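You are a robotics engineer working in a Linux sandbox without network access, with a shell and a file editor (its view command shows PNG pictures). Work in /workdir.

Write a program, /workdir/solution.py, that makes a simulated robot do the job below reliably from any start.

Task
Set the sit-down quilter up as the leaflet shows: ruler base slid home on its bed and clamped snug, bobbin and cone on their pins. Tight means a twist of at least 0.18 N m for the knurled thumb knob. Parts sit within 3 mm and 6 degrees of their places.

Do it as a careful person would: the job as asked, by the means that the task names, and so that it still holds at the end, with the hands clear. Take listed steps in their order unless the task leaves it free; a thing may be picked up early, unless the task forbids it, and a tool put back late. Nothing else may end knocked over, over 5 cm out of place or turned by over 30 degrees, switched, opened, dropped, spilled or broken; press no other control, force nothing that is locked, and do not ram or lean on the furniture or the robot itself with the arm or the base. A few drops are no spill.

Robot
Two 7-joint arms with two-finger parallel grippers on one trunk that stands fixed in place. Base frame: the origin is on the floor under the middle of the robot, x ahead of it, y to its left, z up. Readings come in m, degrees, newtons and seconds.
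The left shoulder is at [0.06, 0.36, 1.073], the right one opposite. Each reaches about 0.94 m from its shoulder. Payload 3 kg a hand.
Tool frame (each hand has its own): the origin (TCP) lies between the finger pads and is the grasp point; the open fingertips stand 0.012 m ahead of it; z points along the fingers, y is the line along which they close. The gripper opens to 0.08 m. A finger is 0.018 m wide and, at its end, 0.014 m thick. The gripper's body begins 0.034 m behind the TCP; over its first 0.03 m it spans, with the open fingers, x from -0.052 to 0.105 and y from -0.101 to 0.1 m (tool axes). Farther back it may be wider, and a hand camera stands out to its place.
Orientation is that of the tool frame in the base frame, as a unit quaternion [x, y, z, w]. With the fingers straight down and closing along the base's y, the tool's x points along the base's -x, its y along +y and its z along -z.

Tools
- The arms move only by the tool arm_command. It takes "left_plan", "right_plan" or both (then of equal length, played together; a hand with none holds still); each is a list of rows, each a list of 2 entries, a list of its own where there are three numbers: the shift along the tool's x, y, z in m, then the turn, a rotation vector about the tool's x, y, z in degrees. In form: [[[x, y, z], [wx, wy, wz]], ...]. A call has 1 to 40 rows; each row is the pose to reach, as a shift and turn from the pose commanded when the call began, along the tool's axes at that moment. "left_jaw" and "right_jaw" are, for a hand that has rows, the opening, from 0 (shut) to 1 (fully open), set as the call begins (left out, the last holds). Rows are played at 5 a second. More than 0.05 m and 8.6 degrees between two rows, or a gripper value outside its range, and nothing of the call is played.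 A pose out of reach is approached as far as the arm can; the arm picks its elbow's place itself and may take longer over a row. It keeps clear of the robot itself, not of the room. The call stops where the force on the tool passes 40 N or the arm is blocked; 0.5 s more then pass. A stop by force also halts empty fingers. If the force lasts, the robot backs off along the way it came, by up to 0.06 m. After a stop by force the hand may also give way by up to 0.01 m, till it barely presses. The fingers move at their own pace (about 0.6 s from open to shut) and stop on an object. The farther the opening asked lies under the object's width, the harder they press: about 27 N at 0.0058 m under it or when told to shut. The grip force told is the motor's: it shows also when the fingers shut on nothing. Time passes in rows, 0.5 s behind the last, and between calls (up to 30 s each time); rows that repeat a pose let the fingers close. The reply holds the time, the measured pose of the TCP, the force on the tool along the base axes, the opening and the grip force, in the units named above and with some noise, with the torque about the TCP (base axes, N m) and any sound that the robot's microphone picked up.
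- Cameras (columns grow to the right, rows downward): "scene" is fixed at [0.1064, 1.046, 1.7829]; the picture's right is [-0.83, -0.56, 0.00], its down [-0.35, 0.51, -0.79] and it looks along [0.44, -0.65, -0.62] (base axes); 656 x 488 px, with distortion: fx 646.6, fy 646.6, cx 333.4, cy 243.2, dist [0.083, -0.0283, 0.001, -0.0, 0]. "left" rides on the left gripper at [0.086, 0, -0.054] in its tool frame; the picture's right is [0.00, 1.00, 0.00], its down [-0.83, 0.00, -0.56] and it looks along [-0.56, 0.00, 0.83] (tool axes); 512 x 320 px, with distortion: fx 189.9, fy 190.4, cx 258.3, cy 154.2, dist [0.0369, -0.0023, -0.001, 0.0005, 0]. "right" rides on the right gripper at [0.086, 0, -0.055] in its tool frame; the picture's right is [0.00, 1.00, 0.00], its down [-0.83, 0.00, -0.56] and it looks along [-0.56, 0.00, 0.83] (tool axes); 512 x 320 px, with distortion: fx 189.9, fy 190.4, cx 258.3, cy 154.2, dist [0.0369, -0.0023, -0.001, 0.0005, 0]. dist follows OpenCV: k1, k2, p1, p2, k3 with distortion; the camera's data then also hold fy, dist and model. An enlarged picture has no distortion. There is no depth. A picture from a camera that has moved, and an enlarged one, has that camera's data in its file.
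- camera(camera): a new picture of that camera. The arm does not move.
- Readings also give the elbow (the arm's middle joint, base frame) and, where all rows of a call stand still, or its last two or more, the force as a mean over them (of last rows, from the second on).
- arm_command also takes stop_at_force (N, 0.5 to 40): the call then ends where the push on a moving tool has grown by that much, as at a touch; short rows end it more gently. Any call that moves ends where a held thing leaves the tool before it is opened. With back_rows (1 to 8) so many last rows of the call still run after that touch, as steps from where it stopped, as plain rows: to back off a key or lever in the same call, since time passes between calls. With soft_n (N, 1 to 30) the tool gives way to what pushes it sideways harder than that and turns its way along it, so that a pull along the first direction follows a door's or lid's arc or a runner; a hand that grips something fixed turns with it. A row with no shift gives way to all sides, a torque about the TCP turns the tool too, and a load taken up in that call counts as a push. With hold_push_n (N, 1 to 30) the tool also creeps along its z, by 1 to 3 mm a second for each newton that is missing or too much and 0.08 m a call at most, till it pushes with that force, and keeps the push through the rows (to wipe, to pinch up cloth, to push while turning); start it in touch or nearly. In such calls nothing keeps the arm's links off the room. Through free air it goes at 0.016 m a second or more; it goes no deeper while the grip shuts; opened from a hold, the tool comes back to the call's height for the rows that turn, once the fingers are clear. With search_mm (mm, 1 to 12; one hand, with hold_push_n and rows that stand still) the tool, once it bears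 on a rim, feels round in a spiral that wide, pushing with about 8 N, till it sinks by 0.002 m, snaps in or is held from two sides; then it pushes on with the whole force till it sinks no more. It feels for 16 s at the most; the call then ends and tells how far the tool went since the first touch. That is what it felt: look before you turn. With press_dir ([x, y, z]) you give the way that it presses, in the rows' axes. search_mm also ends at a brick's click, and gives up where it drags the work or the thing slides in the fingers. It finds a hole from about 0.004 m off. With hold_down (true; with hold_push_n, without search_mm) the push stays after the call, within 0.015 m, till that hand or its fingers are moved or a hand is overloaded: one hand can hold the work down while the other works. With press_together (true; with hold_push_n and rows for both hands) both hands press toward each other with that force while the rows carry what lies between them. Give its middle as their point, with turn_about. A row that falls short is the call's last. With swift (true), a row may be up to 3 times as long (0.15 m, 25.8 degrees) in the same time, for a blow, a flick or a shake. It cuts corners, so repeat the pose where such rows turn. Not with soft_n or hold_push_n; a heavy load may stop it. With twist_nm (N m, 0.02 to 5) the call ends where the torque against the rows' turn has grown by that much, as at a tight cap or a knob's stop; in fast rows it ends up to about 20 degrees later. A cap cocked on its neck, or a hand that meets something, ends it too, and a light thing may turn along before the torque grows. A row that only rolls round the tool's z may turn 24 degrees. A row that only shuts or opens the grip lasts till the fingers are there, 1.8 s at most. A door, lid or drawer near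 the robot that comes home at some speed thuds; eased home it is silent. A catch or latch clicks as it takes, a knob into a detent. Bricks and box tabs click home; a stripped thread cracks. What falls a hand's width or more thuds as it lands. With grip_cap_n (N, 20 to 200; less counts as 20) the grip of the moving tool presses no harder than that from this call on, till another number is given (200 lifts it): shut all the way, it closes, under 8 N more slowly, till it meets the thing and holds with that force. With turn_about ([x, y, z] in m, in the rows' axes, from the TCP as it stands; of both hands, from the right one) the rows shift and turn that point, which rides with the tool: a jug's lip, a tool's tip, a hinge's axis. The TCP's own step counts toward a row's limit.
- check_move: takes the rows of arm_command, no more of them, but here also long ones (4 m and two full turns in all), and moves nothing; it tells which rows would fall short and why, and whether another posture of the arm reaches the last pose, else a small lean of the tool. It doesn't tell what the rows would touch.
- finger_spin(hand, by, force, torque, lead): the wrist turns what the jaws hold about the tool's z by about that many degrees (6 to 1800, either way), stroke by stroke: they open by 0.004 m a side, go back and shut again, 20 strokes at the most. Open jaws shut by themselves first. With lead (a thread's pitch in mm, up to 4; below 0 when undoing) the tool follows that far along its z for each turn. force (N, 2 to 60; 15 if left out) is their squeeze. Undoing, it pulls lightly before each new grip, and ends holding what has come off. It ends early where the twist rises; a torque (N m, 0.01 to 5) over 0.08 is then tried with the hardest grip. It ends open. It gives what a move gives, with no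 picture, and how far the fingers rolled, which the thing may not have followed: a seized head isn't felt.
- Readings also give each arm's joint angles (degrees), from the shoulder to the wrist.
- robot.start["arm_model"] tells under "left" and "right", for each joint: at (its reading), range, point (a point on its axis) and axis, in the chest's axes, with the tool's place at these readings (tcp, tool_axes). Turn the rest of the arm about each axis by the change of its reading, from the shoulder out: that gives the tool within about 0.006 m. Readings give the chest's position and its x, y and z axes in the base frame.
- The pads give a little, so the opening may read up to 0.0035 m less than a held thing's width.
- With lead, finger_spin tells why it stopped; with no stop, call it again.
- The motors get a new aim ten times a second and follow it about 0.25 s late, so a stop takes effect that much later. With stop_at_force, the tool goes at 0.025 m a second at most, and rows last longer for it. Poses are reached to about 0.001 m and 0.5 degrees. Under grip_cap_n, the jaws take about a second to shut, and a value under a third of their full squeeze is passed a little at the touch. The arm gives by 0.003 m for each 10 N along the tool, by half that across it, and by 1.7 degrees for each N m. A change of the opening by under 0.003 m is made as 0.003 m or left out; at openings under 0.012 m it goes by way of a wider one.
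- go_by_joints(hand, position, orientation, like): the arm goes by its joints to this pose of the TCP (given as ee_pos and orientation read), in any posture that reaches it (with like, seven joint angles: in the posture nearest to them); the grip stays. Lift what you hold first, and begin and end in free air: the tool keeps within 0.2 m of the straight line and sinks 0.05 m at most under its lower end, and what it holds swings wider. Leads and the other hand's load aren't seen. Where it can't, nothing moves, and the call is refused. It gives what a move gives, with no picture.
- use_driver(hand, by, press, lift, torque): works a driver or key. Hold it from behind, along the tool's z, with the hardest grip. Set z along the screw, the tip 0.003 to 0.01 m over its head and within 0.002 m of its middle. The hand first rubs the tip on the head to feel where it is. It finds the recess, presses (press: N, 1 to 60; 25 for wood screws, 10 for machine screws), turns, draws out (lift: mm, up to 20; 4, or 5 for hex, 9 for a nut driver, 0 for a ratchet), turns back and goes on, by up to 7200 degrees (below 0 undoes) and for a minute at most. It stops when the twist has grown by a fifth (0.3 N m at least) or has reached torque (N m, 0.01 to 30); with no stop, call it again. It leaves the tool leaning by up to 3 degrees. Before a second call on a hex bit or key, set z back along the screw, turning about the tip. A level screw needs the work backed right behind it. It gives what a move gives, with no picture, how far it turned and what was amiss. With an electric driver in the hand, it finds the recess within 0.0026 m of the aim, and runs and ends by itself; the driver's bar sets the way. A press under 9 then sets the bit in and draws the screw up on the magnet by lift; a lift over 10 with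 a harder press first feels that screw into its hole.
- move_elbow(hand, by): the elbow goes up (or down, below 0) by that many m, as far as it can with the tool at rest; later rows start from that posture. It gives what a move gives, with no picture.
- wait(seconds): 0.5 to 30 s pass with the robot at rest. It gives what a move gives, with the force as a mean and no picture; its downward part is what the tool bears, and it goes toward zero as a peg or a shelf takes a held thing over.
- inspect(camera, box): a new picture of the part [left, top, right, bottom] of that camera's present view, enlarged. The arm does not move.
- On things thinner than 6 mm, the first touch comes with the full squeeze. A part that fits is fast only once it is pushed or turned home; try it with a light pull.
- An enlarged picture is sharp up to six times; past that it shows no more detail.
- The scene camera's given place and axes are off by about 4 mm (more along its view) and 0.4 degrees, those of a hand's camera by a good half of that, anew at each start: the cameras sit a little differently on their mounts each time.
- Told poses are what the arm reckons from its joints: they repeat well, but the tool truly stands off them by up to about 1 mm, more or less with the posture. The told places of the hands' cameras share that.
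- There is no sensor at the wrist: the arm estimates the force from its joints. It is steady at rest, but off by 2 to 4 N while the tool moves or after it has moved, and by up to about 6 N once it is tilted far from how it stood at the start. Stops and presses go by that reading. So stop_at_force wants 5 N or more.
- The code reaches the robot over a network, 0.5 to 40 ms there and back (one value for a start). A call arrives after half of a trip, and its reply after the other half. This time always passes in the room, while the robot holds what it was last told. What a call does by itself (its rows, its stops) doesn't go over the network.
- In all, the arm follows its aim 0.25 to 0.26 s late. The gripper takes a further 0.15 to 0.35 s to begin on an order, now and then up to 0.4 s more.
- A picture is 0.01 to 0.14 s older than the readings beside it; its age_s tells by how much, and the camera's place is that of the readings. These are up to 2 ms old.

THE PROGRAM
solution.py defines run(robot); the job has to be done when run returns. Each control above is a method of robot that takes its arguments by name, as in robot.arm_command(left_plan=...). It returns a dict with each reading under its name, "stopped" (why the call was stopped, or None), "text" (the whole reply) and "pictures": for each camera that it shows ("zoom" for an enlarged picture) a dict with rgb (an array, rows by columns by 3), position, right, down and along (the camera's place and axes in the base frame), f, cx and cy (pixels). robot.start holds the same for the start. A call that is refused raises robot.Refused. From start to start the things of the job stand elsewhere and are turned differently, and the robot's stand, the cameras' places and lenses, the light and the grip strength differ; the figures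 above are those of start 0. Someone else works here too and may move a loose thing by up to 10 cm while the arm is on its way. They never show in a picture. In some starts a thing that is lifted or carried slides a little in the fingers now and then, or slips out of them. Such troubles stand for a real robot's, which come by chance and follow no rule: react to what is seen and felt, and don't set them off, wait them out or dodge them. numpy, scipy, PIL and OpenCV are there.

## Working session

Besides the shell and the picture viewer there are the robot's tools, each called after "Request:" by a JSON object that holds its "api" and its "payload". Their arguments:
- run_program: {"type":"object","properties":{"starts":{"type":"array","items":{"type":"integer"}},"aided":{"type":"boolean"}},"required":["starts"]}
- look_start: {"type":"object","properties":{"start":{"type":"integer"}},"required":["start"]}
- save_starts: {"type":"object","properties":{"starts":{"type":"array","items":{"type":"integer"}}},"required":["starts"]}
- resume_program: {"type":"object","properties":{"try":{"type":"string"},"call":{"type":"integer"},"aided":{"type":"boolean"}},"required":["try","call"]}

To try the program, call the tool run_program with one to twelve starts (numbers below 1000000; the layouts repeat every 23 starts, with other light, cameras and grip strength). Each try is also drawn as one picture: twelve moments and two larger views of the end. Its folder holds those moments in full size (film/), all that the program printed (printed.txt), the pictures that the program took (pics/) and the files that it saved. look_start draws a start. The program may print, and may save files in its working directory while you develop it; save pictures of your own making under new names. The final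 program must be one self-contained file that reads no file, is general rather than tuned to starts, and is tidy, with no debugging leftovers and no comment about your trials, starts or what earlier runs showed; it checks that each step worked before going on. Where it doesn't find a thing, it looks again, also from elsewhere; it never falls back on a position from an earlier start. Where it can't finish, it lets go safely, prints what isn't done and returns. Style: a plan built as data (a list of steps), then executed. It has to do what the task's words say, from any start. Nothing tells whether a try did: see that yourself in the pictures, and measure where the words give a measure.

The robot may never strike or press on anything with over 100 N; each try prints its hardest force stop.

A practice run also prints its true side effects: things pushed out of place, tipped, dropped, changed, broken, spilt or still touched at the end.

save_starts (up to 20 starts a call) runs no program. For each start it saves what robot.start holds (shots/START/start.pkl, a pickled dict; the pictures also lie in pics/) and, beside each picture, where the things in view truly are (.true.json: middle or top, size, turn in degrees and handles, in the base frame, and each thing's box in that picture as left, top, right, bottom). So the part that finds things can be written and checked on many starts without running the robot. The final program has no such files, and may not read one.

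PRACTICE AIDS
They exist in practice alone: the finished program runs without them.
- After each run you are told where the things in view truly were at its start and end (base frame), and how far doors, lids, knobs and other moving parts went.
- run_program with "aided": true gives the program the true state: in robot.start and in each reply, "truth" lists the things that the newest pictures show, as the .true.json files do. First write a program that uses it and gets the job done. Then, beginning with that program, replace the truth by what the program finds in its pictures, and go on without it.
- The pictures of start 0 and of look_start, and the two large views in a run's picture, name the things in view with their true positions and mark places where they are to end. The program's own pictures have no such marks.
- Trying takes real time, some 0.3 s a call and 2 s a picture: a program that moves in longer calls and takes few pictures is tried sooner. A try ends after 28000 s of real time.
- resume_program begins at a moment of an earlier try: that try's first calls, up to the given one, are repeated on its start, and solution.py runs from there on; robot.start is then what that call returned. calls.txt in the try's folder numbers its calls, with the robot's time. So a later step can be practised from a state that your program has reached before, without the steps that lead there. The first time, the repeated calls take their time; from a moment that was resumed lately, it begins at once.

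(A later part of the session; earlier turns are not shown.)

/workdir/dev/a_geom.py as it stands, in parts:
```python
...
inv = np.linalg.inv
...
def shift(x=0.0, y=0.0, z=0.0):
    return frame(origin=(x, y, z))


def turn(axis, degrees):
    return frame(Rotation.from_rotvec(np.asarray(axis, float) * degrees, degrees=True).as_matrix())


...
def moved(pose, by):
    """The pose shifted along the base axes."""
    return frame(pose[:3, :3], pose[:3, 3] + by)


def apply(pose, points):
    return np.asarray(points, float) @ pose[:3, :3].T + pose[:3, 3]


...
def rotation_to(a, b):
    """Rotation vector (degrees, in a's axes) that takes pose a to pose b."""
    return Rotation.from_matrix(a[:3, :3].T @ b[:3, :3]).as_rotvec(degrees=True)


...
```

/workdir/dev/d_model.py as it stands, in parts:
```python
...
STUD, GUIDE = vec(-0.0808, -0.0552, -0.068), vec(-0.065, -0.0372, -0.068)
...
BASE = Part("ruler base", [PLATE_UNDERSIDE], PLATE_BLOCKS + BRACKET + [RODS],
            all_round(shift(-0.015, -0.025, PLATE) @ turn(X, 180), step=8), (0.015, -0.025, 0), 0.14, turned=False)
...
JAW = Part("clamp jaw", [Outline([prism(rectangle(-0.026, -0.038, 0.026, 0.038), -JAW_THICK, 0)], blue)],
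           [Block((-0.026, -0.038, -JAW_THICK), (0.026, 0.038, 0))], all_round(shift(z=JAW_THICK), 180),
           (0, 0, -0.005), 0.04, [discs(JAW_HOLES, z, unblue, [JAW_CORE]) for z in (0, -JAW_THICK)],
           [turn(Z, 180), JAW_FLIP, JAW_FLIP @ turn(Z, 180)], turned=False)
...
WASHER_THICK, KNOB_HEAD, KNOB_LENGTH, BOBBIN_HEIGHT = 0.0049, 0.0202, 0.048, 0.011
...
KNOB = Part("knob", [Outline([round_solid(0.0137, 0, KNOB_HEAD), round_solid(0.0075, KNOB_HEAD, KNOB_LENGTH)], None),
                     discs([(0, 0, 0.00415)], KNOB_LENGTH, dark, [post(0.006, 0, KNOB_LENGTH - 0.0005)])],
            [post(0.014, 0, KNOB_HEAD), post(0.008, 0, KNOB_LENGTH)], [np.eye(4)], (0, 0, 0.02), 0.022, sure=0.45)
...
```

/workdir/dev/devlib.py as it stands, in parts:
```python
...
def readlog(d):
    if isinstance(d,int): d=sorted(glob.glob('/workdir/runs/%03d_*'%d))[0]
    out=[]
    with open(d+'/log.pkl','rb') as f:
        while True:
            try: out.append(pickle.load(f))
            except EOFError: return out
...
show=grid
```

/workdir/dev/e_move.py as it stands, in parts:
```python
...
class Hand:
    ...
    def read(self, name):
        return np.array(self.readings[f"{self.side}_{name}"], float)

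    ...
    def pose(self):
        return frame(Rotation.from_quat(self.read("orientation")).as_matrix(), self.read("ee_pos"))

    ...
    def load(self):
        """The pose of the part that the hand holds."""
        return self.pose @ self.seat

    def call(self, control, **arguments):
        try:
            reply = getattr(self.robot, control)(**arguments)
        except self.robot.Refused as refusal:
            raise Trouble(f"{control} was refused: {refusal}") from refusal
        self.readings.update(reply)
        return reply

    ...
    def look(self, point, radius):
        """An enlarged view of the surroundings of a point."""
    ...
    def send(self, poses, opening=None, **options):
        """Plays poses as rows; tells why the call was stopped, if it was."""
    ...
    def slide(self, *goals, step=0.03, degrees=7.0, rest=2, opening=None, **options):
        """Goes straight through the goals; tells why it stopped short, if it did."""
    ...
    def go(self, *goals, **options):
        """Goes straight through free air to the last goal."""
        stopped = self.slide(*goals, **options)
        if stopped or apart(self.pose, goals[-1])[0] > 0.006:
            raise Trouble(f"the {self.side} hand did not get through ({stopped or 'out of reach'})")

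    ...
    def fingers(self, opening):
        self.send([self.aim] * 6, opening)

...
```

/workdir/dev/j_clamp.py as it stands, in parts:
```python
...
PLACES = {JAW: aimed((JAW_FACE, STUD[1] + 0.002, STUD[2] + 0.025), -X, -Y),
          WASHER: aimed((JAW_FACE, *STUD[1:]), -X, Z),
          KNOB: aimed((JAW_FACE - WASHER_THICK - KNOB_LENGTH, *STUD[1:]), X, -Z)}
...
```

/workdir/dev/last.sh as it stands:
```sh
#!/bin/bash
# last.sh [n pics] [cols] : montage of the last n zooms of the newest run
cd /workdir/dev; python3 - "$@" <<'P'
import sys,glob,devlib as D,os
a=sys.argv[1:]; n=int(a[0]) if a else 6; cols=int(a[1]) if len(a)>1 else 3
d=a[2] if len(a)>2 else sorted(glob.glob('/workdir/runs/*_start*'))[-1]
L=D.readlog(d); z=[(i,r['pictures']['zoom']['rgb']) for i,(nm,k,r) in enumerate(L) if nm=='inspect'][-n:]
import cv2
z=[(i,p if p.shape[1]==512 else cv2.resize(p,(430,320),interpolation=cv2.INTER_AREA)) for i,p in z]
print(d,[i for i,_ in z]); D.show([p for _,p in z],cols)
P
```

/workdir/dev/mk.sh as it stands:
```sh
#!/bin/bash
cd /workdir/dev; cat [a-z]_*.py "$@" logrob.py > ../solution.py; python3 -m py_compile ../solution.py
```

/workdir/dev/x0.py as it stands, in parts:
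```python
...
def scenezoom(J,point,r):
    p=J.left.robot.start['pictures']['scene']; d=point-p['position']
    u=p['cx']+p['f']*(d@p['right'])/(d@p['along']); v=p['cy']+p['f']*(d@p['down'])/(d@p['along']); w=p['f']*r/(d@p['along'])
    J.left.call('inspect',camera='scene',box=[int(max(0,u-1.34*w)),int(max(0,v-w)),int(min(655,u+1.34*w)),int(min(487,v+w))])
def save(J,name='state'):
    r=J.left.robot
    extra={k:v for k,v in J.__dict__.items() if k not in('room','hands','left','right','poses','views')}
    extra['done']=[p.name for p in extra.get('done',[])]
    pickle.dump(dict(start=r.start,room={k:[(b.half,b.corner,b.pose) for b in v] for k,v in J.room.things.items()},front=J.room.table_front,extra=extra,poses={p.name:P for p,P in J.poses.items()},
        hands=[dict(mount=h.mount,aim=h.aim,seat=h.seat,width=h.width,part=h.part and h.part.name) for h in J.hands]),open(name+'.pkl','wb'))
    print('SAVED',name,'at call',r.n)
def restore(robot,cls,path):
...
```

```bash
cd /workdir/dev; cat > e19.py <<'E'
def run(robot):
    J=restore(robot,ClampFitter,'025_start0/state'); h=J.left; B=J.poses[BASE]
    K=B@PLACES[KNOB]
    where=lambda: apply(inv(K),apply(h.load,(0,0,KNOB_LENGTH)))*1000-(0,0,48)
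    h.call('inspect',camera='scene',box=[20,140,250,380])
    A=h.load
    T=lambda a,x=0: A@shift(0,0,x)@turn(Z,a)@inv(h.seat)
    def roll(a0,a1,x=0,**k): 
        return h.send([T(a,x) for a in np.linspace(a0,a1,int(abs(a1-a0)/5)+2)[1:]]+[T(a1,x)]*2,**k)
    roll(0,-22); print(where())
    roll(-22,22); print(where())
    h.look(apply(B,STUD),0.03)
    st=h.slide(T(22,0.006),step=0.001,stop_at_force=6); print(where())
    h.look(apply(B,STUD),0.03); scenezoom(J,J.poses[JAW][:3,3],0.06)
E
./mk.sh x0.py e19.py
```

```text
(no output)
```

Request:
{"api": "resume_program", "payload": {"try": "025_start0", "call": 299}}

```text
start 0: the program ran to its end; ended at 388 s after 7 calls; force stops 0; side effects: rb knob is still touched; picture: runs/026_start0/film.png
truly, at the start (base frame, m): slotted ruler base middle [0.759, 0.491, 0.783], turned 82.0 degrees; clamp jaw middle [0.649, 0.255, 0.761], turned -62.0 degrees; thrust washer middle [0.68, 0.195, 0.758], turned -62.0 degrees; brass bobbin middle [0.618, 0.018, 0.745], turned -83.0 degrees; quilting thread cone middle [0.682, -0.239, 0.79], turned 164.0 degrees; knurled thumb knob middle [0.704, 0.149, 0.772], turned -62.0 degrees
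truly, at the end (base frame, m): slotted ruler base middle [0.843, 0.149, 0.842], turned -90.0 degrees; clamp jaw middle [0.78, 0.118, 0.836], turned -90.0 degrees; thrust washer middle [0.762, 0.119, 0.811], turned 90.0 degrees; brass bobbin middle [0.618, 0.018, 0.745], turned -83.0 degrees; quilting thread cone middle [0.682, -0.239, 0.79], turned 164.0 degrees; knurled thumb knob middle [0.735, 0.119, 0.812], turned -90.0 degrees; small ribbed board middle [0.675, 0.206, 0.75], turned -62.0 degrees; leaflet middle [1.07, 0.375, 0.873], turned -82.0 degrees; black plug middle [0.658, -0.542, 0.747], turned 90.0 degrees; black plug middle [0.658, -0.458, 0.747], turned 90.0 degrees
cpu 0 [ -0.7914  -0.4108 -14.9864]
```

```bash
cd /workdir/dev; cat ../runs/026_start0/trace.txt | cut -c1-250; python3 - <<'P'
import devlib as D, cv2
L=D.readlog(26); z=[r['pictures']['zoom']['rgb'] for nm,k,r in L if nm=='inspect']
print([p.shape for p in z])
D.show([cv2.resize(z[0],None,fx=1.6,fy=1.6,interpolation=cv2.INTER_CUBIC)],1,'b'); D.show([z[1],z[2],cv2.resize(z[3],(430,320))],3)
P
```

```text
[2] arm l7 t383 [0.7169,0.1202,0.8164] F[-0.31,0.25,2.13] M[-0.13,-0.35,0.02] g0.0271/27.3 q[-34,66,55,102,-127,23,-70]  
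[ -1.5289   0.2721 -19.875 ]
[3] arm l11 t385 [0.7162,0.1173,0.816] F[1.16,-1.24,2.16] M[0.02,-0.1,0.09] g0.0271/26.9 q[-14,54,46,102,-107,57,-94]  
[ -1.0784  -0.2771 -20.585 ]
[5] arm l8 t388 [0.7218,0.1171,0.8157] F[-1.07,-1.04,2.15] M[-0.1,-0.15,-0.05] g0.0271/26.4 q[-14,54,46,101,-107,56,-95] {'stop_at_force': 6} 
[ -0.7914  -0.4108 -14.9864]
[(489, 656, 3), (320, 512, 3), (320, 512, 3), (489, 656, 3)]
```

View /workdir/pics/a.png

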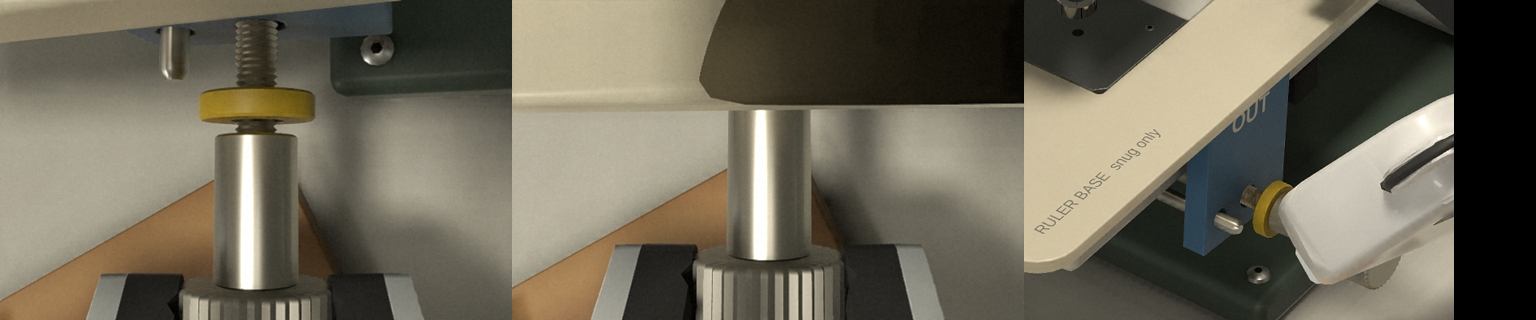

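View /workdir/pics/b.png

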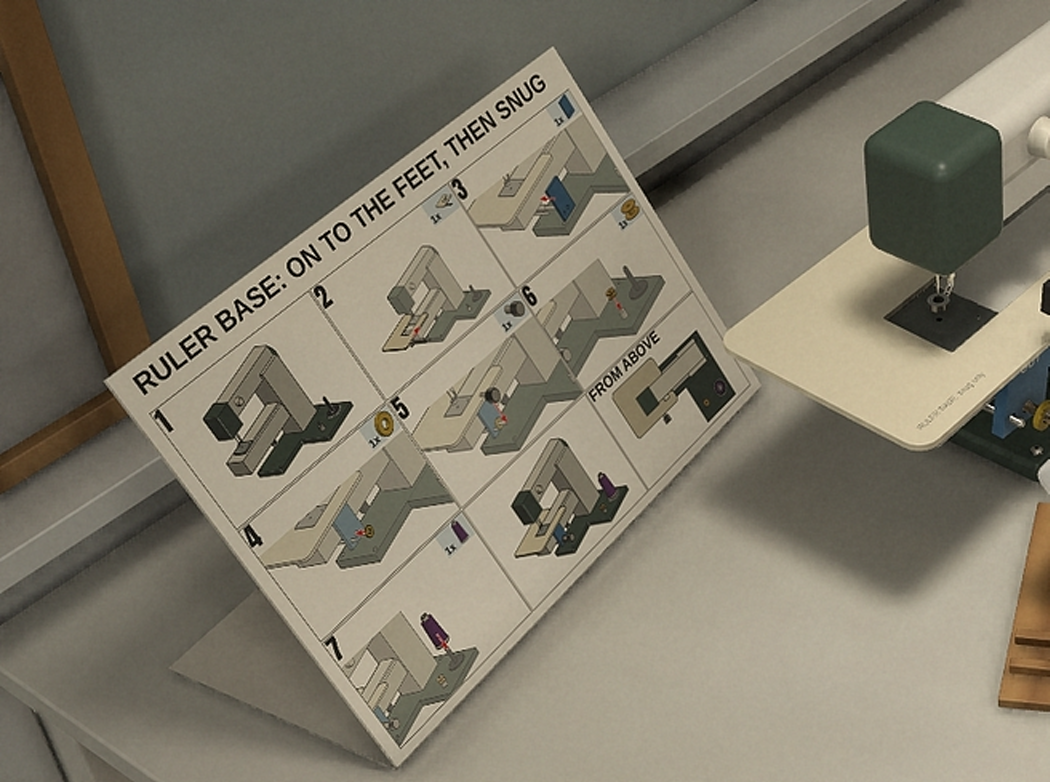

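```bash
cd /workdir/dev; cat > e19.py <<'E'
def run(robot):
    J=restore(robot,ClampFitter,'025_start0/state'); h=J.left; B=J.poses[BASE]
    K=B@PLACES[KNOB]
    where=lambda: apply(inv(K),apply(h.load,(0,0,KNOB_LENGTH)))*1000-(0,0,48)
    A=h.load
    T=lambda a,x=0: A@shift(0,0,x)@turn(Z,a)@inv(h.seat)
    def roll(a0,a1,x=0,**k): 
        return h.send([T(a,x) for a in np.linspace(a0,a1,int(abs(a1-a0)/5)+2)[1:]]+[T(a1,x)]*2,**k)
    roll(0,-22); roll(-22,22); h.slide(T(22,0.006),step=0.001,stop_at_force=6); roll(22,0,0.006)
    for x in np.arange(0.008,0.026,0.002):
        st=h.slide(T(0,x),step=0.001,stop_at_force=6); print(x,where())
        if st: break
    scenezoom(J,J.poses[JAW][:3,3],0.06)
    save(J)
E
./mk.sh x0.py e19.py
```

```text
(no output)
```

Request:
{"api": "resume_program", "payload": {"try": "025_start0", "call": 299}}

```text
start 0: the program ran to its end; ended at 401 s after 13 calls; force stops 0; side effects: rb knob is still touched; picture: runs/027_start0/film.png
truly, at the start (base frame, m): slotted ruler base middle [0.759, 0.491, 0.783], turned 82.0 degrees; clamp jaw middle [0.649, 0.255, 0.761], turned -62.0 degrees; thrust washer middle [0.68, 0.195, 0.758], turned -62.0 degrees; brass bobbin middle [0.618, 0.018, 0.745], turned -83.0 degrees; quilting thread cone middle [0.682, -0.239, 0.79], turned 164.0 degrees; knurled thumb knob middle [0.704, 0.149, 0.772], turned -62.0 degrees
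truly, at the end (base frame, m): slotted ruler base middle [0.845, 0.149, 0.846], turned -90.0 degrees; clamp jaw middle [0.783, 0.118, 0.836], turned -90.0 degrees; thrust washer middle [0.774, 0.119, 0.81], turned 85.0 degrees; brass bobbin middle [0.618, 0.018, 0.745], turned -83.0 degrees; quilting thread cone middle [0.682, -0.239, 0.79], turned 164.0 degrees; knurled thumb knob middle [0.747, 0.119, 0.809], turned -89.0 degrees; small ribbed board middle [0.675, 0.206, 0.75], turned -62.0 degrees; leaflet middle [1.07, 0.375, 0.873], turned -82.0 degrees; black plug middle [0.658, -0.542, 0.747], turned 90.0 degrees; black plug middle [0.658, -0.458, 0.747], turned 90.0 degrees
cpu 0 SAVED state at call 13
```

```bash
cd /workdir/dev; cat ../runs/027_start0/trace.txt | cut -c1-200; ./last.sh 1 1
```

```text
[1] arm l7 t383 [0.7168,0.1206,0.8165] F[0.03,0.18,1.9] M[-0.25,-0.4,0.01] g0.0271/27.3 q[-34,66,55,102,-127,23,-70]  
[2] arm l11 t385 [0.7164,0.1168,0.8162] F[1.34,-1.63,2.89] M[-0.03,-0.15,0.11] g0.0271/26.9 q[-14,54,46,102,-107,57,-94]  
[3] arm l8 t388 [0.7223,0.1166,0.8162] F[-1.49,-0.27,1.98] M[-0.05,-0.25,-0.01] g0.0271/26.0 q[-14,54,46,101,-107,56,-94] {'stop_at_force': 6} 
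[4] arm l7 t389 [0.7225,0.1192,0.8165] F[0.05,-1.75,2.37] M[-0.12,-0.33,0.13] g0.0271/26.9 q[-24,57,49,103,-113,38,-84]  
[5] arm l5 t391 [0.7245,0.1188,0.8165] F[-1.0,-0.61,2.67] M[-0.06,-0.32,0.18] g0.0271/27.4 q[-24,57,49,102,-113,38,-84] {'stop_at_force': 6} 
0.008 [ -1.3348   0.0061 -12.2844]
[6] arm l5 t392 [0.7262,0.1187,0.8164] F[-0.35,0.27,2.8] M[-0.1,-0.28,0.19] g0.0271/27.0 q[-24,57,49,102,-113,38,-84] {'stop_at_force': 6} 
0.01 [ -1.2348  -0.0945 -10.5844]
[7] arm l5 t394 [0.729,0.1186,0.8157] F[1.73,0.21,1.69] M[-0.13,-0.14,0.09] g0.0271/26.3 q[-24,58,49,102,-113,38,-85] {'stop_at_force': 6} 
0.012 [-0.5348 -0.1954 -7.7845]
[8] arm l5 t395 [0.7294,0.1185,0.8157] F[-1.91,1.31,-0.45] M[-0.12,-0.12,0.16] g0.0271/27.3 q[-24,58,50,102,-113,39,-85] {'stop_at_force': 6} 
0.014 [-0.4379 -0.2955 -7.3931]
[9] arm l4 t397 [0.7309,0.1187,0.8148] F[-6.18,0.95,-2.04] M[-0.08,-0.19,0.19] g0.0271/26.5 q[-24,59,50,101,-113,38,-86] {'stop_at_force': 6} 
0.016 [ 0.3652 -0.096  -5.8844]
[10] arm l5 t398 [0.7322,0.1186,0.8138] F[-7.12,1.89,-2.87] M[-0.14,-0.22,0.11] g0.0271/27.3 q[-24,59,50,101,-113,38,-86] {'stop_at_force': 6} 
0.018000000000000002 [ 1.4621 -0.2656 -4.5931]
[11] arm l5 t400 [0.7332,0.1186,0.8131] F[-8.78,0.99,-3.84] M[-0.15,-0.2,0.1] g0.0271/26.6 q[-24,59,50,100,-113,38,-86] {'stop_at_force': 6} 
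0.02 [ 2.2337 -0.2659 -3.5996]
[12] arm l5 t401 [0.7339,0.1187,0.8128] F[-13.49,2.83,-3.55] M[-0.12,-0.04,0.2] g0.0271/27.1 q[-24,59,50,100,-112,38,-87] {'stop_at_force': 6} STOP stopped in row 5 (left hand): the force on the tool 
       ["stopped in row 5 (left hand): the force on the tool changed by as much as was asked; the commanded pose now lies on the row's line, as far along as the tool got"]
0.022 [ 2.7019 -0.166  -2.9155]
SAVED state at call 13
/workdir/runs/027_start0 [13]
```

View /workdir/pics/a.png

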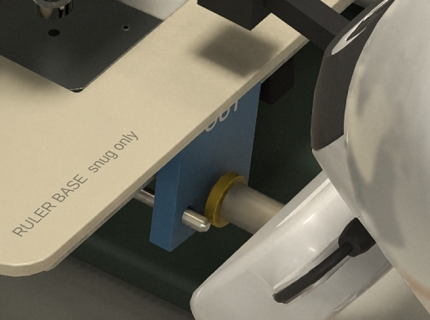

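```bash
cd /workdir/dev; cat > e20.py <<'E'
def run(robot):
    J=restore(robot,ClampFitter,'027_start0/state'); h=J.left; B=J.poses[BASE]
    K=B@PLACES[KNOB]
    where=lambda: apply(inv(K),apply(h.load,(0,0,KNOB_LENGTH)))*1000-(0,0,48)
    T=lambda a,x=0: K@shift(-0.0008,0,x)@turn(Z,a)@J.spin@inv(h.seat)
    def roll(a0,a1,x0,x1,hold=0,**k): 
        n=int(abs(a1-a0)/6)+2
        return h.send([T(a0,x0)]*hold+[T(a,x) for a,x in zip(np.linspace(a0,a1,n),np.linspace(x0,x1,n))][1:]+[T(a1,x1)]*2,**k)
    x=-0.0068
    h.go(T(0,x),step=0.002); roll(0,-25,x,x)
    for i in range(14):
        roll(-25,25,x,x+0.0006,hold=5,opening=0); print(i,where())
        if i%7==6: scenezoom(J,J.poses[JAW][:3,3],0.05)
        roll(25,-25,x+0.0006,x,hold=5,opening=0.036); x+=0.00017
        if i%7==6: scenezoom(J,J.poses[JAW][:3,3],0.05)
    J.x=x; save(J)
E
./mk.sh x0.py e20.py; tail -1 ../runs/027_start0/calls.txt
```

```text
312 401.2 s inspect
```

Request:
{"api": "resume_program", "payload": {"try": "027_start0", "call": 312}}

```text
start 0: the program ran to its end; ended at 518 s after 34 calls; force stops 0; side effects: none; picture: runs/028_start0/film.png
truly, at the start (base frame, m): slotted ruler base middle [0.759, 0.491, 0.783], turned 82.0 degrees; clamp jaw middle [0.649, 0.255, 0.761], turned -62.0 degrees; thrust washer middle [0.68, 0.195, 0.758], turned -62.0 degrees; brass bobbin middle [0.618, 0.018, 0.745], turned -83.0 degrees; quilting thread cone middle [0.682, -0.239, 0.79], turned 164.0 degrees; knurled thumb knob middle [0.704, 0.149, 0.772], turned -62.0 degrees
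truly, at the end (base frame, m): slotted ruler base middle [0.843, 0.15, 0.842], turned -90.0 degrees; clamp jaw middle [0.78, 0.119, 0.836], turned -90.0 degrees; thrust washer middle [0.772, 0.12, 0.811], turned 90.0 degrees; brass bobbin middle [0.618, 0.018, 0.745], turned -83.0 degrees; quilting thread cone middle [0.682, -0.239, 0.79], turned 164.0 degrees; knurled thumb knob middle [0.745, 0.12, 0.812], turned -90.0 degrees; small ribbed board middle [0.675, 0.206, 0.75], turned -62.0 degrees; leaflet middle [1.07, 0.375, 0.873], turned -82.0 degrees; black plug middle [0.658, -0.542, 0.747], turned 90.0 degrees; black plug middle [0.658, -0.458, 0.747], turned 90.0 degrees
cpu 0 SAVED state at call 34
```

```bash
cd /workdir/dev; cat ../runs/028_start0/trace.txt | sed 's/ q\[.*\]//' | cut -c1-130; ./last.sh 4 4
```

```text
[1] arm l5 t403 [0.7303,0.1187,0.8153] F[0.09,-0.32,-3.79] M[-0.16,0.14,-0.03] g0.0271/27.3  
[2] arm l7 t405 [0.7296,0.1201,0.8156] F[-0.29,-1.82,-0.97] M[0.39,-0.2,-0.07] g0.0271/26.9  
[3] arm l16 t408 [0.7304,0.1174,0.8151] F[-4.55,0.96,-0.9] M[-0.18,0.0,0.01] g0.0271/26.1 {'left_jaw': 0.0} 
0 [-0.4027 -0.0115 -6.3734]
[4] arm l16 t413 [0.7307,0.1202,0.8153] F[0.99,-0.61,-0.63] M[-0.24,-0.01,0.06] g0.0361/0.0 {'left_jaw': 0.45} 
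[5] arm l16 t417 [0.7307,0.1176,0.8151] F[-1.47,-0.65,-0.17] M[-0.03,0.03,0.11] g0.0271/27.1 {'left_jaw': 0.0} 
1 [-0.1766  0.2708 -6.0943]
[6] arm l16 t421 [0.7309,0.1205,0.815] F[1.15,-0.6,-1.41] M[-0.23,-0.21,0.05] g0.0361/0.0 {'left_jaw': 0.45} 
[7] arm l16 t425 [0.7311,0.1178,0.8151] F[0.1,0.3,-0.78] M[0.02,0.03,0.05] g0.0271/27.2 {'left_jaw': 0.0} 
2 [-0.0879  0.528  -5.7039]
[8] arm l16 t429 [0.7312,0.1201,0.8152] F[1.65,-0.47,-0.67] M[-0.1,-0.1,0.04] g0.0361/0.1 {'left_jaw': 0.45} 
[9] arm l16 t433 [0.7314,0.1173,0.8152] F[1.25,-0.43,-0.59] M[-0.06,0.04,0.09] g0.0271/26.7 {'left_jaw': 0.0} 
3 [-0.33   -0.1062 -5.3871]
[10] arm l16 t437 [0.7309,0.1206,0.8152] F[1.36,-0.67,0.04] M[-0.21,-0.14,0.0] g0.0361/0.2 {'left_jaw': 0.45} 
[11] arm l16 t441 [0.7311,0.1169,0.8153] F[-1.12,0.06,-0.27] M[-0.13,0.07,0.11] g0.0271/27.0 {'left_jaw': 0.0} 
4 [-0.2879 -0.372  -5.7042]
[12] arm l16 t446 [0.7317,0.1208,0.8157] F[1.33,-0.28,-1.28] M[-0.11,-0.2,-0.01] g0.0361/0.0 {'left_jaw': 0.45} 
[13] arm l16 t450 [0.7318,0.1177,0.8157] F[0.31,-0.26,-1.58] M[0.05,-0.07,0.14] g0.0271/27.3 {'left_jaw': 0.0} 
5 [-0.7994  0.4686 -4.9965]
[14] arm l16 t454 [0.7319,0.1207,0.8147] F[1.55,-0.98,-0.11] M[-0.15,-0.04,0.07] g0.0361/0.0 {'left_jaw': 0.45} 
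[15] arm l16 t458 [0.732,0.118,0.815] F[-0.65,0.32,0.05] M[-0.14,0.03,0.04] g0.0271/27.0 {'left_jaw': 0.0} 
6 [-0.0024  0.7955 -4.8055]
[17] arm l16 t462 [0.7319,0.1205,0.815] F[0.75,-1.49,-0.7] M[-0.08,-0.22,0.01] g0.0361/0.1 {'left_jaw': 0.45} 
[19] arm l16 t466 [0.732,0.1177,0.8147] F[-0.61,0.32,-0.12] M[-0.35,0.21,0.09] g0.0271/27.3 {'left_jaw': 0.0} 
7 [ 0.2089  0.4382 -4.7959]
[20] arm l16 t470 [0.7322,0.1208,0.8152] F[1.29,-0.33,-0.66] M[-0.19,0.07,0.07] g0.0361/0.2 {'left_jaw': 0.45} 
[21] arm l16 t474 [0.7326,0.1182,0.8153] F[-0.79,0.8,-0.77] M[-0.05,0.06,0.02] g0.0271/27.4 {'left_jaw': 0.0} 
8 [-0.4607  0.922  -4.1894]
[22] arm l16 t478 [0.7325,0.121,0.8149] F[0.26,-0.49,-0.68] M[-0.17,-0.15,-0.11] g0.0361/0.1 {'left_jaw': 0.45} 
[23] arm l16 t482 [0.7328,0.1181,0.815] F[-0.53,0.3,-0.13] M[-0.16,0.09,0.09] g0.0271/26.9 {'left_jaw': 0.0} 
9 [ 0.0038  0.8579 -4.0044]
[24] arm l16 t486 [0.733,0.1212,0.8153] F[1.59,-0.95,-0.47] M[-0.13,-0.06,-0.1] g0.0361/0.1 {'left_jaw': 0.45} 
[25] arm l16 t490 [0.7331,0.118,0.8155] F[0.36,0.56,0.07] M[-0.27,-0.03,0.09] g0.0271/27.4 {'left_jaw': 0.0} 
10 [-0.6607  0.7218 -3.6895]
[26] arm l16 t494 [0.7324,0.121,0.8149] F[1.04,-0.67,-0.61] M[-0.1,-0.22,0.03] g0.0361/0.0 {'left_jaw': 0.45} 
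[27] arm l16 t498 [0.7335,0.1179,0.815] F[1.01,0.45,-0.88] M[-0.15,0.08,-0.03] g0.0271/27.3 {'left_jaw': 0.0} 
11 [-0.167   0.6592 -3.2906]
[28] arm l16 t502 [0.7334,0.1212,0.8144] F[1.41,-0.82,-0.83] M[-0.17,-0.21,-0.09] g0.0361/0.2 {'left_jaw': 0.45} 
[29] arm l16 t506 [0.7336,0.1184,0.8146] F[-0.04,0.71,0.06] M[-0.17,-0.04,0.07] g0.0271/27.5 {'left_jaw': 0.0} 
12 [ 0.233   1.1592 -3.1904]
[30] arm l16 t510 [0.7334,0.1216,0.8148] F[0.87,-0.17,-0.02] M[-0.1,-0.11,-0.15] g0.0361/0.0 {'left_jaw': 0.45} 
[31] arm l16 t514 [0.7336,0.1186,0.8149] F[-0.5,0.33,-1.61] M[-0.07,-0.13,0.16] g0.0271/27.4 {'left_jaw': 0.0} 
13 [-0.0525  1.2913 -3.1887]
[33] arm l16 t518 [0.7334,0.1208,0.8147] F[1.13,-0.08,-0.53] M[-0.13,-0.2,-0.16] g0.0361/0.1 {'left_jaw': 0.45} 
SAVED state at call 34
/workdir/runs/028_start0 [16, 18, 32, 34]
```

View /workdir/pics/a.png

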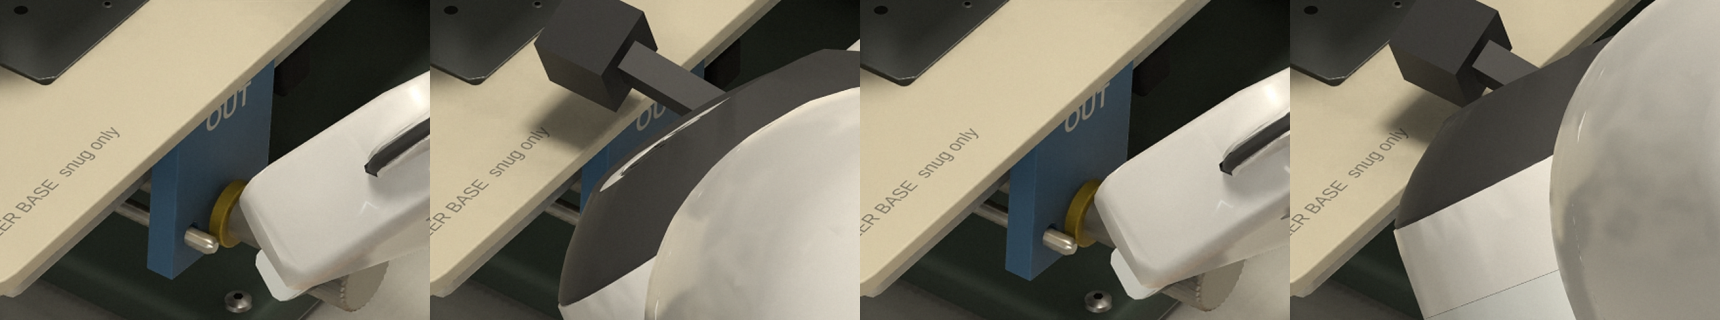

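```bash
cd /workdir/dev; cat > e20.py <<'E'
def run(robot):
    J=restore(robot,ClampFitter,'028_start0/state'); h=J.left; B=J.poses[BASE]
    K=B@PLACES[KNOB]
    where=lambda: apply(inv(K),apply(h.load,(0,0,KNOB_LENGTH)))*1000-(0,0,48)
    T=lambda a,x=0: K@shift(-0.0005,0,x)@turn(Z,a)@J.spin@inv(h.seat)
    def roll(a0,a1,x0,x1,hold=0,**k): 
        n=int(abs(a1-a0)/6)+2
        return h.send([T(a0,x0)]*hold+[T(a,x) for a,x in zip(np.linspace(a0,a1,n),np.linspace(x0,x1,n))][1:]+[T(a1,x1)]*3,**k)
    x=J.x; h.aim=T(-25,x); tight=0
    for i in range(50):
        h.aim=moved(h.aim,0.3*(h.pose[:3,3]-h.aim[:3,3]))
        roll(-25,25,x,x+0.0002,hold=5,opening=0); m=h.read('wrist_torque')[0]
        print('S',i,where(),h.read('force'),h.read('wrist_torque'),np.round(rotation_to(T(25,x),h.pose),1))
        roll(25,-25,x+0.0002,x,hold=5,opening=0.036); x=min(x+0.00017,0.001)
        tight+=m<-0.45
        if tight>=3: break
    h.go(T(0,x)); h.go(h.aim@shift(z=-0.04));scenezoom(J,J.poses[JAW][:3,3],0.05)
    J.x=x; save(J)
E
./mk.sh x0.py e20.py; tail -1 ../runs/028_start0/calls.txt
```

```text
346 518.0 s inspect
```

Request:
{"api": "resume_program", "payload": {"try": "028_start0", "call": 346}}

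```text
start 0: the program ran to its end; ended at 958 s after 103 calls; force stops 0; side effects: none; picture: runs/029_start0/film.png
truly, at the start (base frame, m): slotted ruler base middle [0.759, 0.491, 0.783], turned 82.0 degrees; clamp jaw middle [0.649, 0.255, 0.761], turned -62.0 degrees; thrust washer middle [0.68, 0.195, 0.758], turned -62.0 degrees; brass bobbin middle [0.618, 0.018, 0.745], turned -83.0 degrees; quilting thread cone middle [0.682, -0.239, 0.79], turned 164.0 degrees; knurled thumb knob middle [0.704, 0.149, 0.772], turned -62.0 degrees
truly, at the end (base frame, m): slotted ruler base middle [0.842, 0.149, 0.842], turned -90.0 degrees; clamp jaw middle [0.784, 0.118, 0.836], turned -90.0 degrees; thrust washer middle [0.777, 0.119, 0.811], turned 90.0 degrees; brass bobbin middle [0.618, 0.018, 0.745], turned -83.0 degrees; quilting thread cone middle [0.682, -0.239, 0.79], turned 164.0 degrees; knurled thumb knob middle [0.75, 0.119, 0.812], turned -90.0 degrees; small ribbed board middle [0.675, 0.206, 0.75], turned -62.0 degrees; leaflet middle [1.07, 0.375, 0.873], turned -82.0 degrees; black plug middle [0.658, -0.542, 0.747], turned 90.0 degrees; black plug middle [0.658, -0.458, 0.747], turned 90.0 degrees
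cpu 1 SAVED state at call 103
```

```bash
cd /workdir/dev; grep -v '^\[' ../runs/029_start0/trace.txt | cut -c1-160; ./last.sh 1 1
```

```text
S 0 [ 0.1393  1.0217 -3.2894] [ 0.5  1.7 -1.8] [-0.25 -0.16 -0.02] [ 0.1  0.1 -0.1]
S 1 [-0.4863  0.3469 -3.401 ] [ 1.8  0.3 -0.3] [-0.12  0.11  0.07] [ 0.1 -0.1 -0.4]
S 2 [-0.0735  0.6596 -3.8023] [ 1.3 -0.2 -1.8] [-0.15 -0.04 -0.02] [-0.1 -0.1 -0. ]
S 3 [ 0.0234  1.1698 -2.994 ] [ 0.6  0.8 -1.6] [-0.19  0.    0.06] [0.1 0.  0. ]
S 4 [-0.73    0.0931 -3.3871] [ 2.   0.1 -0.3] [-0.17  0.1   0.06] [-0.1  0.1 -0.1]
S 5 [-0.3848  0.3004 -3.4949] [ 1.3 -0.7 -1.4] [-0.17  0.17  0.06] [0.2 0.  0. ]
S 6 [-0.3879  0.4271 -2.9039] [ 0.6  0.2 -1.1] [-0.13  0.01  0.06] [-0.  -0.1 -0.1]
S 7 [-0.3428  0.0305 -3.2002] [ 0.5  0.6 -1.3] [-0.17  0.02  0.05] [-0.3 -0.1  0. ]
S 8 [-0.738   0.0235 -3.1876] [ 1.8  0.4 -1.5] [-0.22  0.08  0.02] [-0.   0.1 -0.1]
S 9 [-0.638   0.2233 -2.5875] [ 2.3 -0.3 -0.8] [0.12 0.08 0.2 ] [-0.   0.1 -0.1]
S 10 [-0.63    0.3929 -2.487 ] [ 1.9 -1.7 -1.4] [ 0.04 -0.01  0.24] [-0.1  0.1 -0.1]
S 11 [-0.3924  0.5178 -2.4991] [ 0.2  0.6 -0.8] [-0.13  0.13  0.08] [ 0.  -0.1  0.1]
S 12 [-0.7269 -0.1176 -2.6951] [-0.1 -0.8 -0.3] [-0.17 -0.05  0.26] [-0.3  0.  -0.1]
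S 13 [-0.3735  0.0592 -2.5025] [ 0.1 -0.5 -1.5] [-0.08  0.18  0.15] [-0.1 -0.1 -0. ]
S 14 [-0.6575  0.311  -2.3975] [ 1.6  1.4 -1.2] [-0.42  0.05  0.06] [-0.  -0.  -0.1]
S 15 [-0.5638  0.6484 -2.2985] [ 0.7 -1.  -1.6] [0.   0.1  0.28] [-0.1 -0.  -0.3]
S 16 [-0.9994  0.0676 -1.7966] [ 0.8 -0.1 -1.9] [-0.06 -0.25  0.16] [ 0.2 -0.  -0.1]
S 17 [-0.5155 -0.0753 -1.5857] [ 0.   0.1 -0.7] [-0.13  0.05  0.03] [-0.2  0.2  0. ]
S 18 [-0.7931  0.9301 -1.3952] [ 1.3 -0.1 -1.5] [ 0.03 -0.02  0.09] [0.3 0.  0.1]
S 19 [-0.2038  0.9748 -1.5088] [ 0.3  0.1 -1.9] [-0.17 -0.12  0.22] [-0.1 -0.2  0. ]
S 20 [-0.3962  0.4571 -1.3045] [-1.6 -1.8 -1.1] [-0.02 -0.06  0.15] [ 0.1 -0.1 -0.1]
S 21 [-0.5797  0.296  -1.0034] [ 0.2 -0.1 -0.2] [-0.17  0.09 -0.01] [-0.1 -0.1 -0.2]
S 22 [-0.5684  0.1386 -0.5938] [ 1.1 -1.4 -0.3] [-0.12  0.03  0.16] [-0.  0. -0.]
S 23 [-0.9076  0.3066 -0.2814] [ 0.  -0.3 -0.9] [-0.16 -0.13  0.05] [-0.   0.2 -0.1]
S 24 [-0.3817  0.4891 -0.6029] [ 1.4  0.3 -0.9] [-0.11  0.03  0.22] [ 0.1 -0.1  0. ]
S 25 [-0.4575  0.0104 -0.4976] [ 1.8 -0.6 -1.7] [ 0.07 -0.08  0.15] [-0.  -0.  -0.1]
S 26 [-1.0539 -0.0293 -0.2924] [-2.4 -1.4 -0.4] [ 0.15 -0.14  0.07] [-0.1  0.1  0.1]
S 27 [-0.162  -0.2989 -0.093 ] [ 1.4  0.8 -1.5] [-0.1   0.01  0.04] [0.  0.  0.1]
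S 28 [-0.5829  0.606   0.6048] [-0.2  1.1 -1.4] [-0.07 -0.01  0.03] [ 0.   0.  -0.1]
S 29 [-0.7172 -0.129   0.2088] [-2.2 -2.1 -2.1] [-0.28 -0.01  0.23] [-0.3  0.1 -0.4]
S 30 [-0.2332  0.1187  0.5041] [-0.5 -0.7 -1.6] [-0.28 -0.03  0.01] [-0.3 -0.  -0.3]
S 31 [0.0748 0.288  1.0046] [ 1.1 -0.6 -0.4] [-0.24  0.05  0.01] [-0.4 -0.  -0.3]
S 32 [-0.3677 -0.3326  0.9245] [ 0.6 -0.1 -1.5] [-0.21  0.    0.12] [-0.3  0.3 -0.3]
S 33 [-0.3556  0.0169  0.9019] [ 1.2 -0.4 -1.8] [-0.26  0.    0.06] [-0.2 -0.  -0.3]
S 34 [-0.3475 -0.0136  0.9025] [-1.4  0.2 -0.5] [-0.29 -0.08  0.1 ] [-0.3 -0.  -0.4]
S 35 [-0.6252 -0.499   1.2081] [ 0.2 -0.3 -0.7] [-0.39 -0.15  0.1 ] [-0.2  0.1 -0.4]
S 36 [-0.3475 -0.1135  0.6025] [ 1.5 -0.2 -1.9] [-0.12 -0.1   0.08] [-0.3 -0.  -0.4]
S 37 [-1.1334 -0.1685  0.9076] [ 1.2 -2.  -1.7] [-0.2  -0.26  0.19] [-0.1  0.1 -0.3]
S 38 [-0.3101  0.0112  1.0899] [ 0.4 -0.5 -1. ] [-0.08 -0.11  0.03] [-0.1 -0.2 -0.1]
S 39 [-1.3189 -0.2492  0.5053] [ 1.2 -0.3  0.8] [-0.09 -0.01  0.31] [-0.4  0.  -0.2]
S 40 [-1.2716 -0.1352  1.097 ] [1.  1.  1.1] [-0.27 -0.19  0.11] [-0.2 -0.1 -0.2]
S 41 [-1.4233 -0.3918  1.0077] [ 1.1 -0.6  1. ] [-0.28 -0.07  0.13] [-0.3  0.1 -0.5]
S 42 [-1.7284 -0.3883  0.8158] [ 0.6  0.8 -0.2] [-0.02 -0.06  0.07] [-0.   0.2 -0.3]
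S 43 [-1.006  -0.5865  0.9179] [ 1.  -0.4 -1.5] [-0.22  0.07  0.09] [-0.2  0.2 -0.3]
S 44 [-1.3525 -0.394   0.8936] [-3.5 -0.9  0. ] [-0.18 -0.06  0.18] [-0.3 -0.2 -0.4]
S 45 [-1.4716 -0.3352  0.9969] [-1.8 -0.7 -0.5] [-0.24 -0.02  0.07] [-0.2 -0.1 -0.2]
S 46 [0.17   0.3917 1.213 ] [ 2.4 -1.  -1.5] [-0.08 -0.02  0.14] [-0.1  0.1 -0.1]
S 47 [-1.0586 -0.2567  0.8926] [-2.  -0.9 -1.2] [-0.33 -0.09  0.03] [-0.4 -0.2 -0.5]
S 48 [-1.7203 -0.2187  1.1165] [ 0.7 -2.1  0.8] [-0.27 -0.2   0.01] [-0.1  0.2 -0.4]
S 49 [-1.606  -0.6865  0.8179] [-0.9  0.6  1.3] [-0.32 -0.16  0.1 ] [-0.2  0.2 -0.3]
SAVED state at call 103
/workdir/runs/029_start0 [103]
```

View /workdir/pics/a.png

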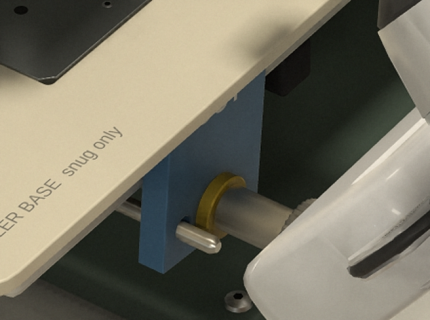

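```bash
cd /workdir/dev; python3 - <<'P'
import devlib as D
L=D.readlog(29); nm,k,r=L[71]; print(r['text']); print(list(r))
P
cat > e21.py <<'E'
def run(robot):
    J=restore(robot,ClampFitter,'029_start0/state'); h=J.left; B=J.poses[BASE]
    K=B@PLACES[KNOB]
    T=lambda a,x=0.0003: K@shift(-0.0005,0,x)@turn(Z,a)@J.spin@inv(h.seat)
    def roll(a0,a1,hold=0,rest=2,step=6,**k): 
        n=int(abs(a1-a0)/step)+2
        return h.send([T(a0)]*hold+[T(a) for a in np.linspace(a0,a1,n)][1:]+[T(a1)]*rest,**k)
    ang=lambda: rotation_to(K,h.load@inv(J.spin))[2]
    h.aim=h.pose; h.go(T(0))
    for opening in (0.036,0):
      for step in (1.5,5):
        for tw in (0.1,0.15,0.2,0.25,0.3,0.4):
            h.go(T(-22),opening=0.036,degrees=5); h.aim=moved(h.aim,0.3*(h.pose[:3,3]-h.aim[:3,3])); h.go(T(-20),degrees=1); h.fingers(opening)
            st=roll(-20,20,step=step,twist_nm=tw); print('S',opening,step,tw,round(ang(),1),h.read('wrist_torque'),st and st[:150])
            h.fingers(0.036)
E
./mk.sh x0.py e21.py; tail -1 ../runs/029_start0/calls.txt
```

```text
t: 827.6
left_ee_pos: [0.738, 0.1168, 0.8155]
left_orientation: [0.921, -0.069, 0.327, -0.202]
left_force: [0.2, -0.3, -0.7]
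left_mean force: [0.09, 0.12, -0.71]
left_wrist_torque: [-0.39, -0.15, 0.1]
left_finger_gap: 0.0271
left_grasp_force: 26.8
left_joint angles: [34.5, 45.6, -14.1, 97.2, -71.4, 26.8, -98.8]
left_elbow: [0.3039, 0.217, 1.237]
right_ee_pos: [0.45, -0.5201, 1.1401]
right_orientation: [0.002, 1.0, 0.0, -0.001]
right_force: [1.0, 0.3, -0.5]
right_mean force: [1.16, 0.47, -0.71]
right_wrist_torque: [-0.06, 0.05, 0.03]
right_finger_gap: 0.0801
right_grasp_force: 0.0
right_joint angles: [-2.0, -25.8, -17.5, 133.4, -8.0, 71.6, -15.1]
right_elbow: [-0.0079, -0.3821, 1.392]
left joints allow a turn about the tool's z of: [110.0, -300.0]
chest position: [-0.0002, 0.0001, 1.0731]
chest axes: [[1.0, 0.0, 0.0], [0.0, 1.0, 0.0], [0.0, 0.0, 1.0]]
['stopped', 'text', 't', 'left_ee_pos', 'left_orientation', 'left_force', 'left_mean force', 'left_wrist_torque', 'left_finger_gap', 'left_grasp_force', 'left_joint angles', 'left_elbow', 'right_ee_pos', 'right_orientation', 'right_force', 'right_mean force', 'right_wrist_torque', 'right_finger_gap', 'right_grasp_force', 'right_joint angles', 'right_elbow', "left joints allow a turn about the tool's z of", 'chest position', 'chest axes', 'pictures']
449 958.1 s inspect
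```

Request:
{"api": "resume_program", "payload": {"try": "029_start0", "call": 449}}

```text
start 0: the program ran to its end; ended at 1183 s after 121 calls; force stops 0; side effects: none; picture: runs/030_start0/film.png
truly, at the start (base frame, m): slotted ruler base middle [0.759, 0.491, 0.783], turned 82.0 degrees; clamp jaw middle [0.649, 0.255, 0.761], turned -62.0 degrees; thrust washer middle [0.68, 0.195, 0.758], turned -62.0 degrees; brass bobbin middle [0.618, 0.018, 0.745], turned -83.0 degrees; quilting thread cone middle [0.682, -0.239, 0.79], turned 164.0 degrees; knurled thumb knob middle [0.704, 0.149, 0.772], turned -62.0 degrees
truly, at the end (base frame, m): slotted ruler base middle [0.842, 0.149, 0.842], turned -90.0 degrees; clamp jaw middle [0.784, 0.118, 0.836], turned -90.0 degrees; thrust washer middle [0.776, 0.119, 0.811], turned 90.0 degrees; brass bobbin middle [0.618, 0.018, 0.745], turned -83.0 degrees; quilting thread cone middle [0.682, -0.239, 0.79], turned 164.0 degrees; knurled thumb knob middle [0.749, 0.119, 0.812], turned -90.0 degrees; small ribbed board middle [0.675, 0.206, 0.75], turned -62.0 degrees; leaflet middle [1.07, 0.375, 0.873], turned -82.0 degrees; black plug middle [0.658, -0.542, 0.747], turned 90.0 degrees; black plug middle [0.658, -0.458, 0.747], turned 90.0 degrees
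cpu 0 [121] arm l6 t1183 [0.7366,0.1199,0.8153] F[0.7,0.62,-1.89] M[-0.16,-0.22,0.01] g0.0361/0.0 q[2,50,13,90,-124,-1,-43] {'left_jaw': 0.45}
```

```bash
cd /workdir/dev; grep '^S' ../runs/030_start0/trace.txt | cut -c1-140; grep -m1 STOP ../runs/030_start0/trace.txt | cut -c 100-600
```

```text
S 0.036 1.5 0.1 -18.4 [-0.16 -0.17  0.02] stopped in row 3 (left hand): the torque grew by the amount asked; the commanded pose is now the m
S 0.036 1.5 0.15 -11.9 [-0.09  0.04  0.05] stopped in row 7 (left hand): the torque grew by the amount asked; the commanded pose is now the 
S 0.036 1.5 0.2 17.4 [-0.22 -0.15  0.22] stopped in row 26 (left hand): the torque grew by the amount asked; the commanded pose is now the m
S 0.036 1.5 0.25 19.9 [-0.04 -0.12  0.3 ] None
S 0.036 1.5 0.3 19.8 [0.02 0.09 0.22] None
S 0.036 1.5 0.4 19.6 [-0.09 -0.15  0.11] None
S 0.036 5 0.1 15.2 [-0.23 -0.06  0.13] stopped in row 10 (left hand): the torque grew by the amount asked; the commanded pose is now the mea
S 0.036 5 0.15 -12.8 [-0.18  0.06 -0.07] stopped in row 3 (left hand): the torque grew by the amount asked; the commanded pose is now the me
S 0.036 5 0.2 20.0 [-0.03 -0.1   0.12] None
S 0.036 5 0.25 20.0 [-0.16 -0.02  0.15] None
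S 0.036 5 0.3 -13.8 [-0.1  -0.06  0.05] stopped in row 3 (left hand): the torque grew by the amount asked; the commanded pose is now the mea
S 0.036 5 0.4 19.8 [-0.07 -0.12  0.11] None
S 0 1.5 0.1 -17.9 [-0.03 -0.28 -0.05] stopped in row 4 (left hand): the torque grew by the amount asked; the commanded pose is now the measu
S 0 1.5 0.15 -20.3 [ 0.13 -0.36 -0.06] stopped in row 2 (left hand): the torque grew by the amount asked; the commanded pose is now the meas
S 0 1.5 0.2 -17.5 [-0.33 -0.01  0.05] stopped in row 3 (left hand): the torque grew by the amount asked; the commanded pose is now the measu
S 0 1.5 0.25 -17.6 [-0.22 -0.27 -0.06] stopped in row 4 (left hand): the torque grew by the amount asked; the commanded pose is now the meas
S 0 1.5 0.3 -19.1 [-0.31 -0.12 -0.21] stopped in row 3 (left hand): the torque grew by the amount asked; the commanded pose is now the measu
S 0 1.5 0.4 -19.5 [0.06 0.03 0.06] stopped in row 3 (left hand): the torque grew by the amount asked; the commanded pose is now the measured
S 0 5 0.1 -19.7 [ 0.13 -0.22 -0.12] stopped in row 2 (left hand): the torque grew by the amount asked; the commanded pose is now the measure
S 0 5 0.15 -20.2 [-0.34 -0.05  0.11] stopped in row 2 (left hand): the torque grew by the amount asked; the commanded pose is now the measur
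S 0 5 0.2 -19.6 [-0.15 -0.03  0.21] stopped in row 2 (left hand): the torque grew by the amount asked; the commanded pose is now the measure
S 0 5 0.25 -19.7 [ 0.04 -0.01  0.09] stopped in row 2 (left hand): the torque grew by the amount asked; the commanded pose is now the measur
S 0 5 0.3 -17.6 [-0.07 -0.21  0.57] stopped in row 3 (left hand): the torque grew by the amount asked; the commanded pose is now the measure
S 0 5 0.4 -18.6 [ 0.05 -0.16  0.14] stopped in row 2 (left hand): the torque grew by the amount asked; the commanded pose is now the measure
,-128,-2,-36] {'twist_nm': 0.1} STOP stopped in row 3 (left hand): the torque grew by the amount asked; the commanded pose is now the measured one
```

```bash
cd /workdir/dev; python3 - <<'P'
s=open('e21.py').read()
s=s.replace("for opening in (0.036,0):","for opening in (0,):").replace("(0.1,0.15,0.2,0.25,0.3,0.4)","(0.4,0.5,0.6,0.7,0.85,1.0)").replace("st and st[:150]","st and st[:18]")
s+="""    for tw in (0.3,0.35,0.4,0.45)*4:
        h.go(T(-22),opening=0.036,degrees=5); h.aim=moved(h.aim,0.3*(h.pose[:3,3]-h.aim[:3,3])); h.fingers(0.036)
        st=roll(-22,22,step=5,twist_nm=tw); print('S free',tw,round(ang(),1),st and st[:18])
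"""
open('e21.py','w').write(s)
P
./mk.sh x0.py e21.py
```

```text
(no output)
```

Request:
{"api": "resume_program", "payload": {"try": "029_start0", "call": 449}}

```text
start 0: the program ran to its end; ended at 1226 s after 109 calls; force stops 0; side effects: none; picture: runs/031_start0/film.png
truly, at the start (base frame, m): slotted ruler base middle [0.759, 0.491, 0.783], turned 82.0 degrees; clamp jaw middle [0.649, 0.255, 0.761], turned -62.0 degrees; thrust washer middle [0.68, 0.195, 0.758], turned -62.0 degrees; brass bobbin middle [0.618, 0.018, 0.745], turned -83.0 degrees; quilting thread cone middle [0.682, -0.239, 0.79], turned 164.0 degrees; knurled thumb knob middle [0.704, 0.149, 0.772], turned -62.0 degrees
truly, at the end (base frame, m): slotted ruler base middle [0.842, 0.149, 0.842], turned -90.0 degrees; clamp jaw middle [0.784, 0.118, 0.836], turned -90.0 degrees; thrust washer middle [0.776, 0.119, 0.811], turned 90.0 degrees; brass bobbin middle [0.618, 0.018, 0.745], turned -83.0 degrees; quilting thread cone middle [0.682, -0.239, 0.79], turned 164.0 degrees; knurled thumb knob middle [0.75, 0.119, 0.812], turned -90.0 degrees; small ribbed board middle [0.675, 0.206, 0.75], turned -62.0 degrees; leaflet middle [1.07, 0.375, 0.873], turned -82.0 degrees; black plug middle [0.658, -0.542, 0.747], turned 90.0 degrees; black plug middle [0.658, -0.458, 0.747], turned 90.0 degrees
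cpu 0 S free 0.45 22.0 None
```

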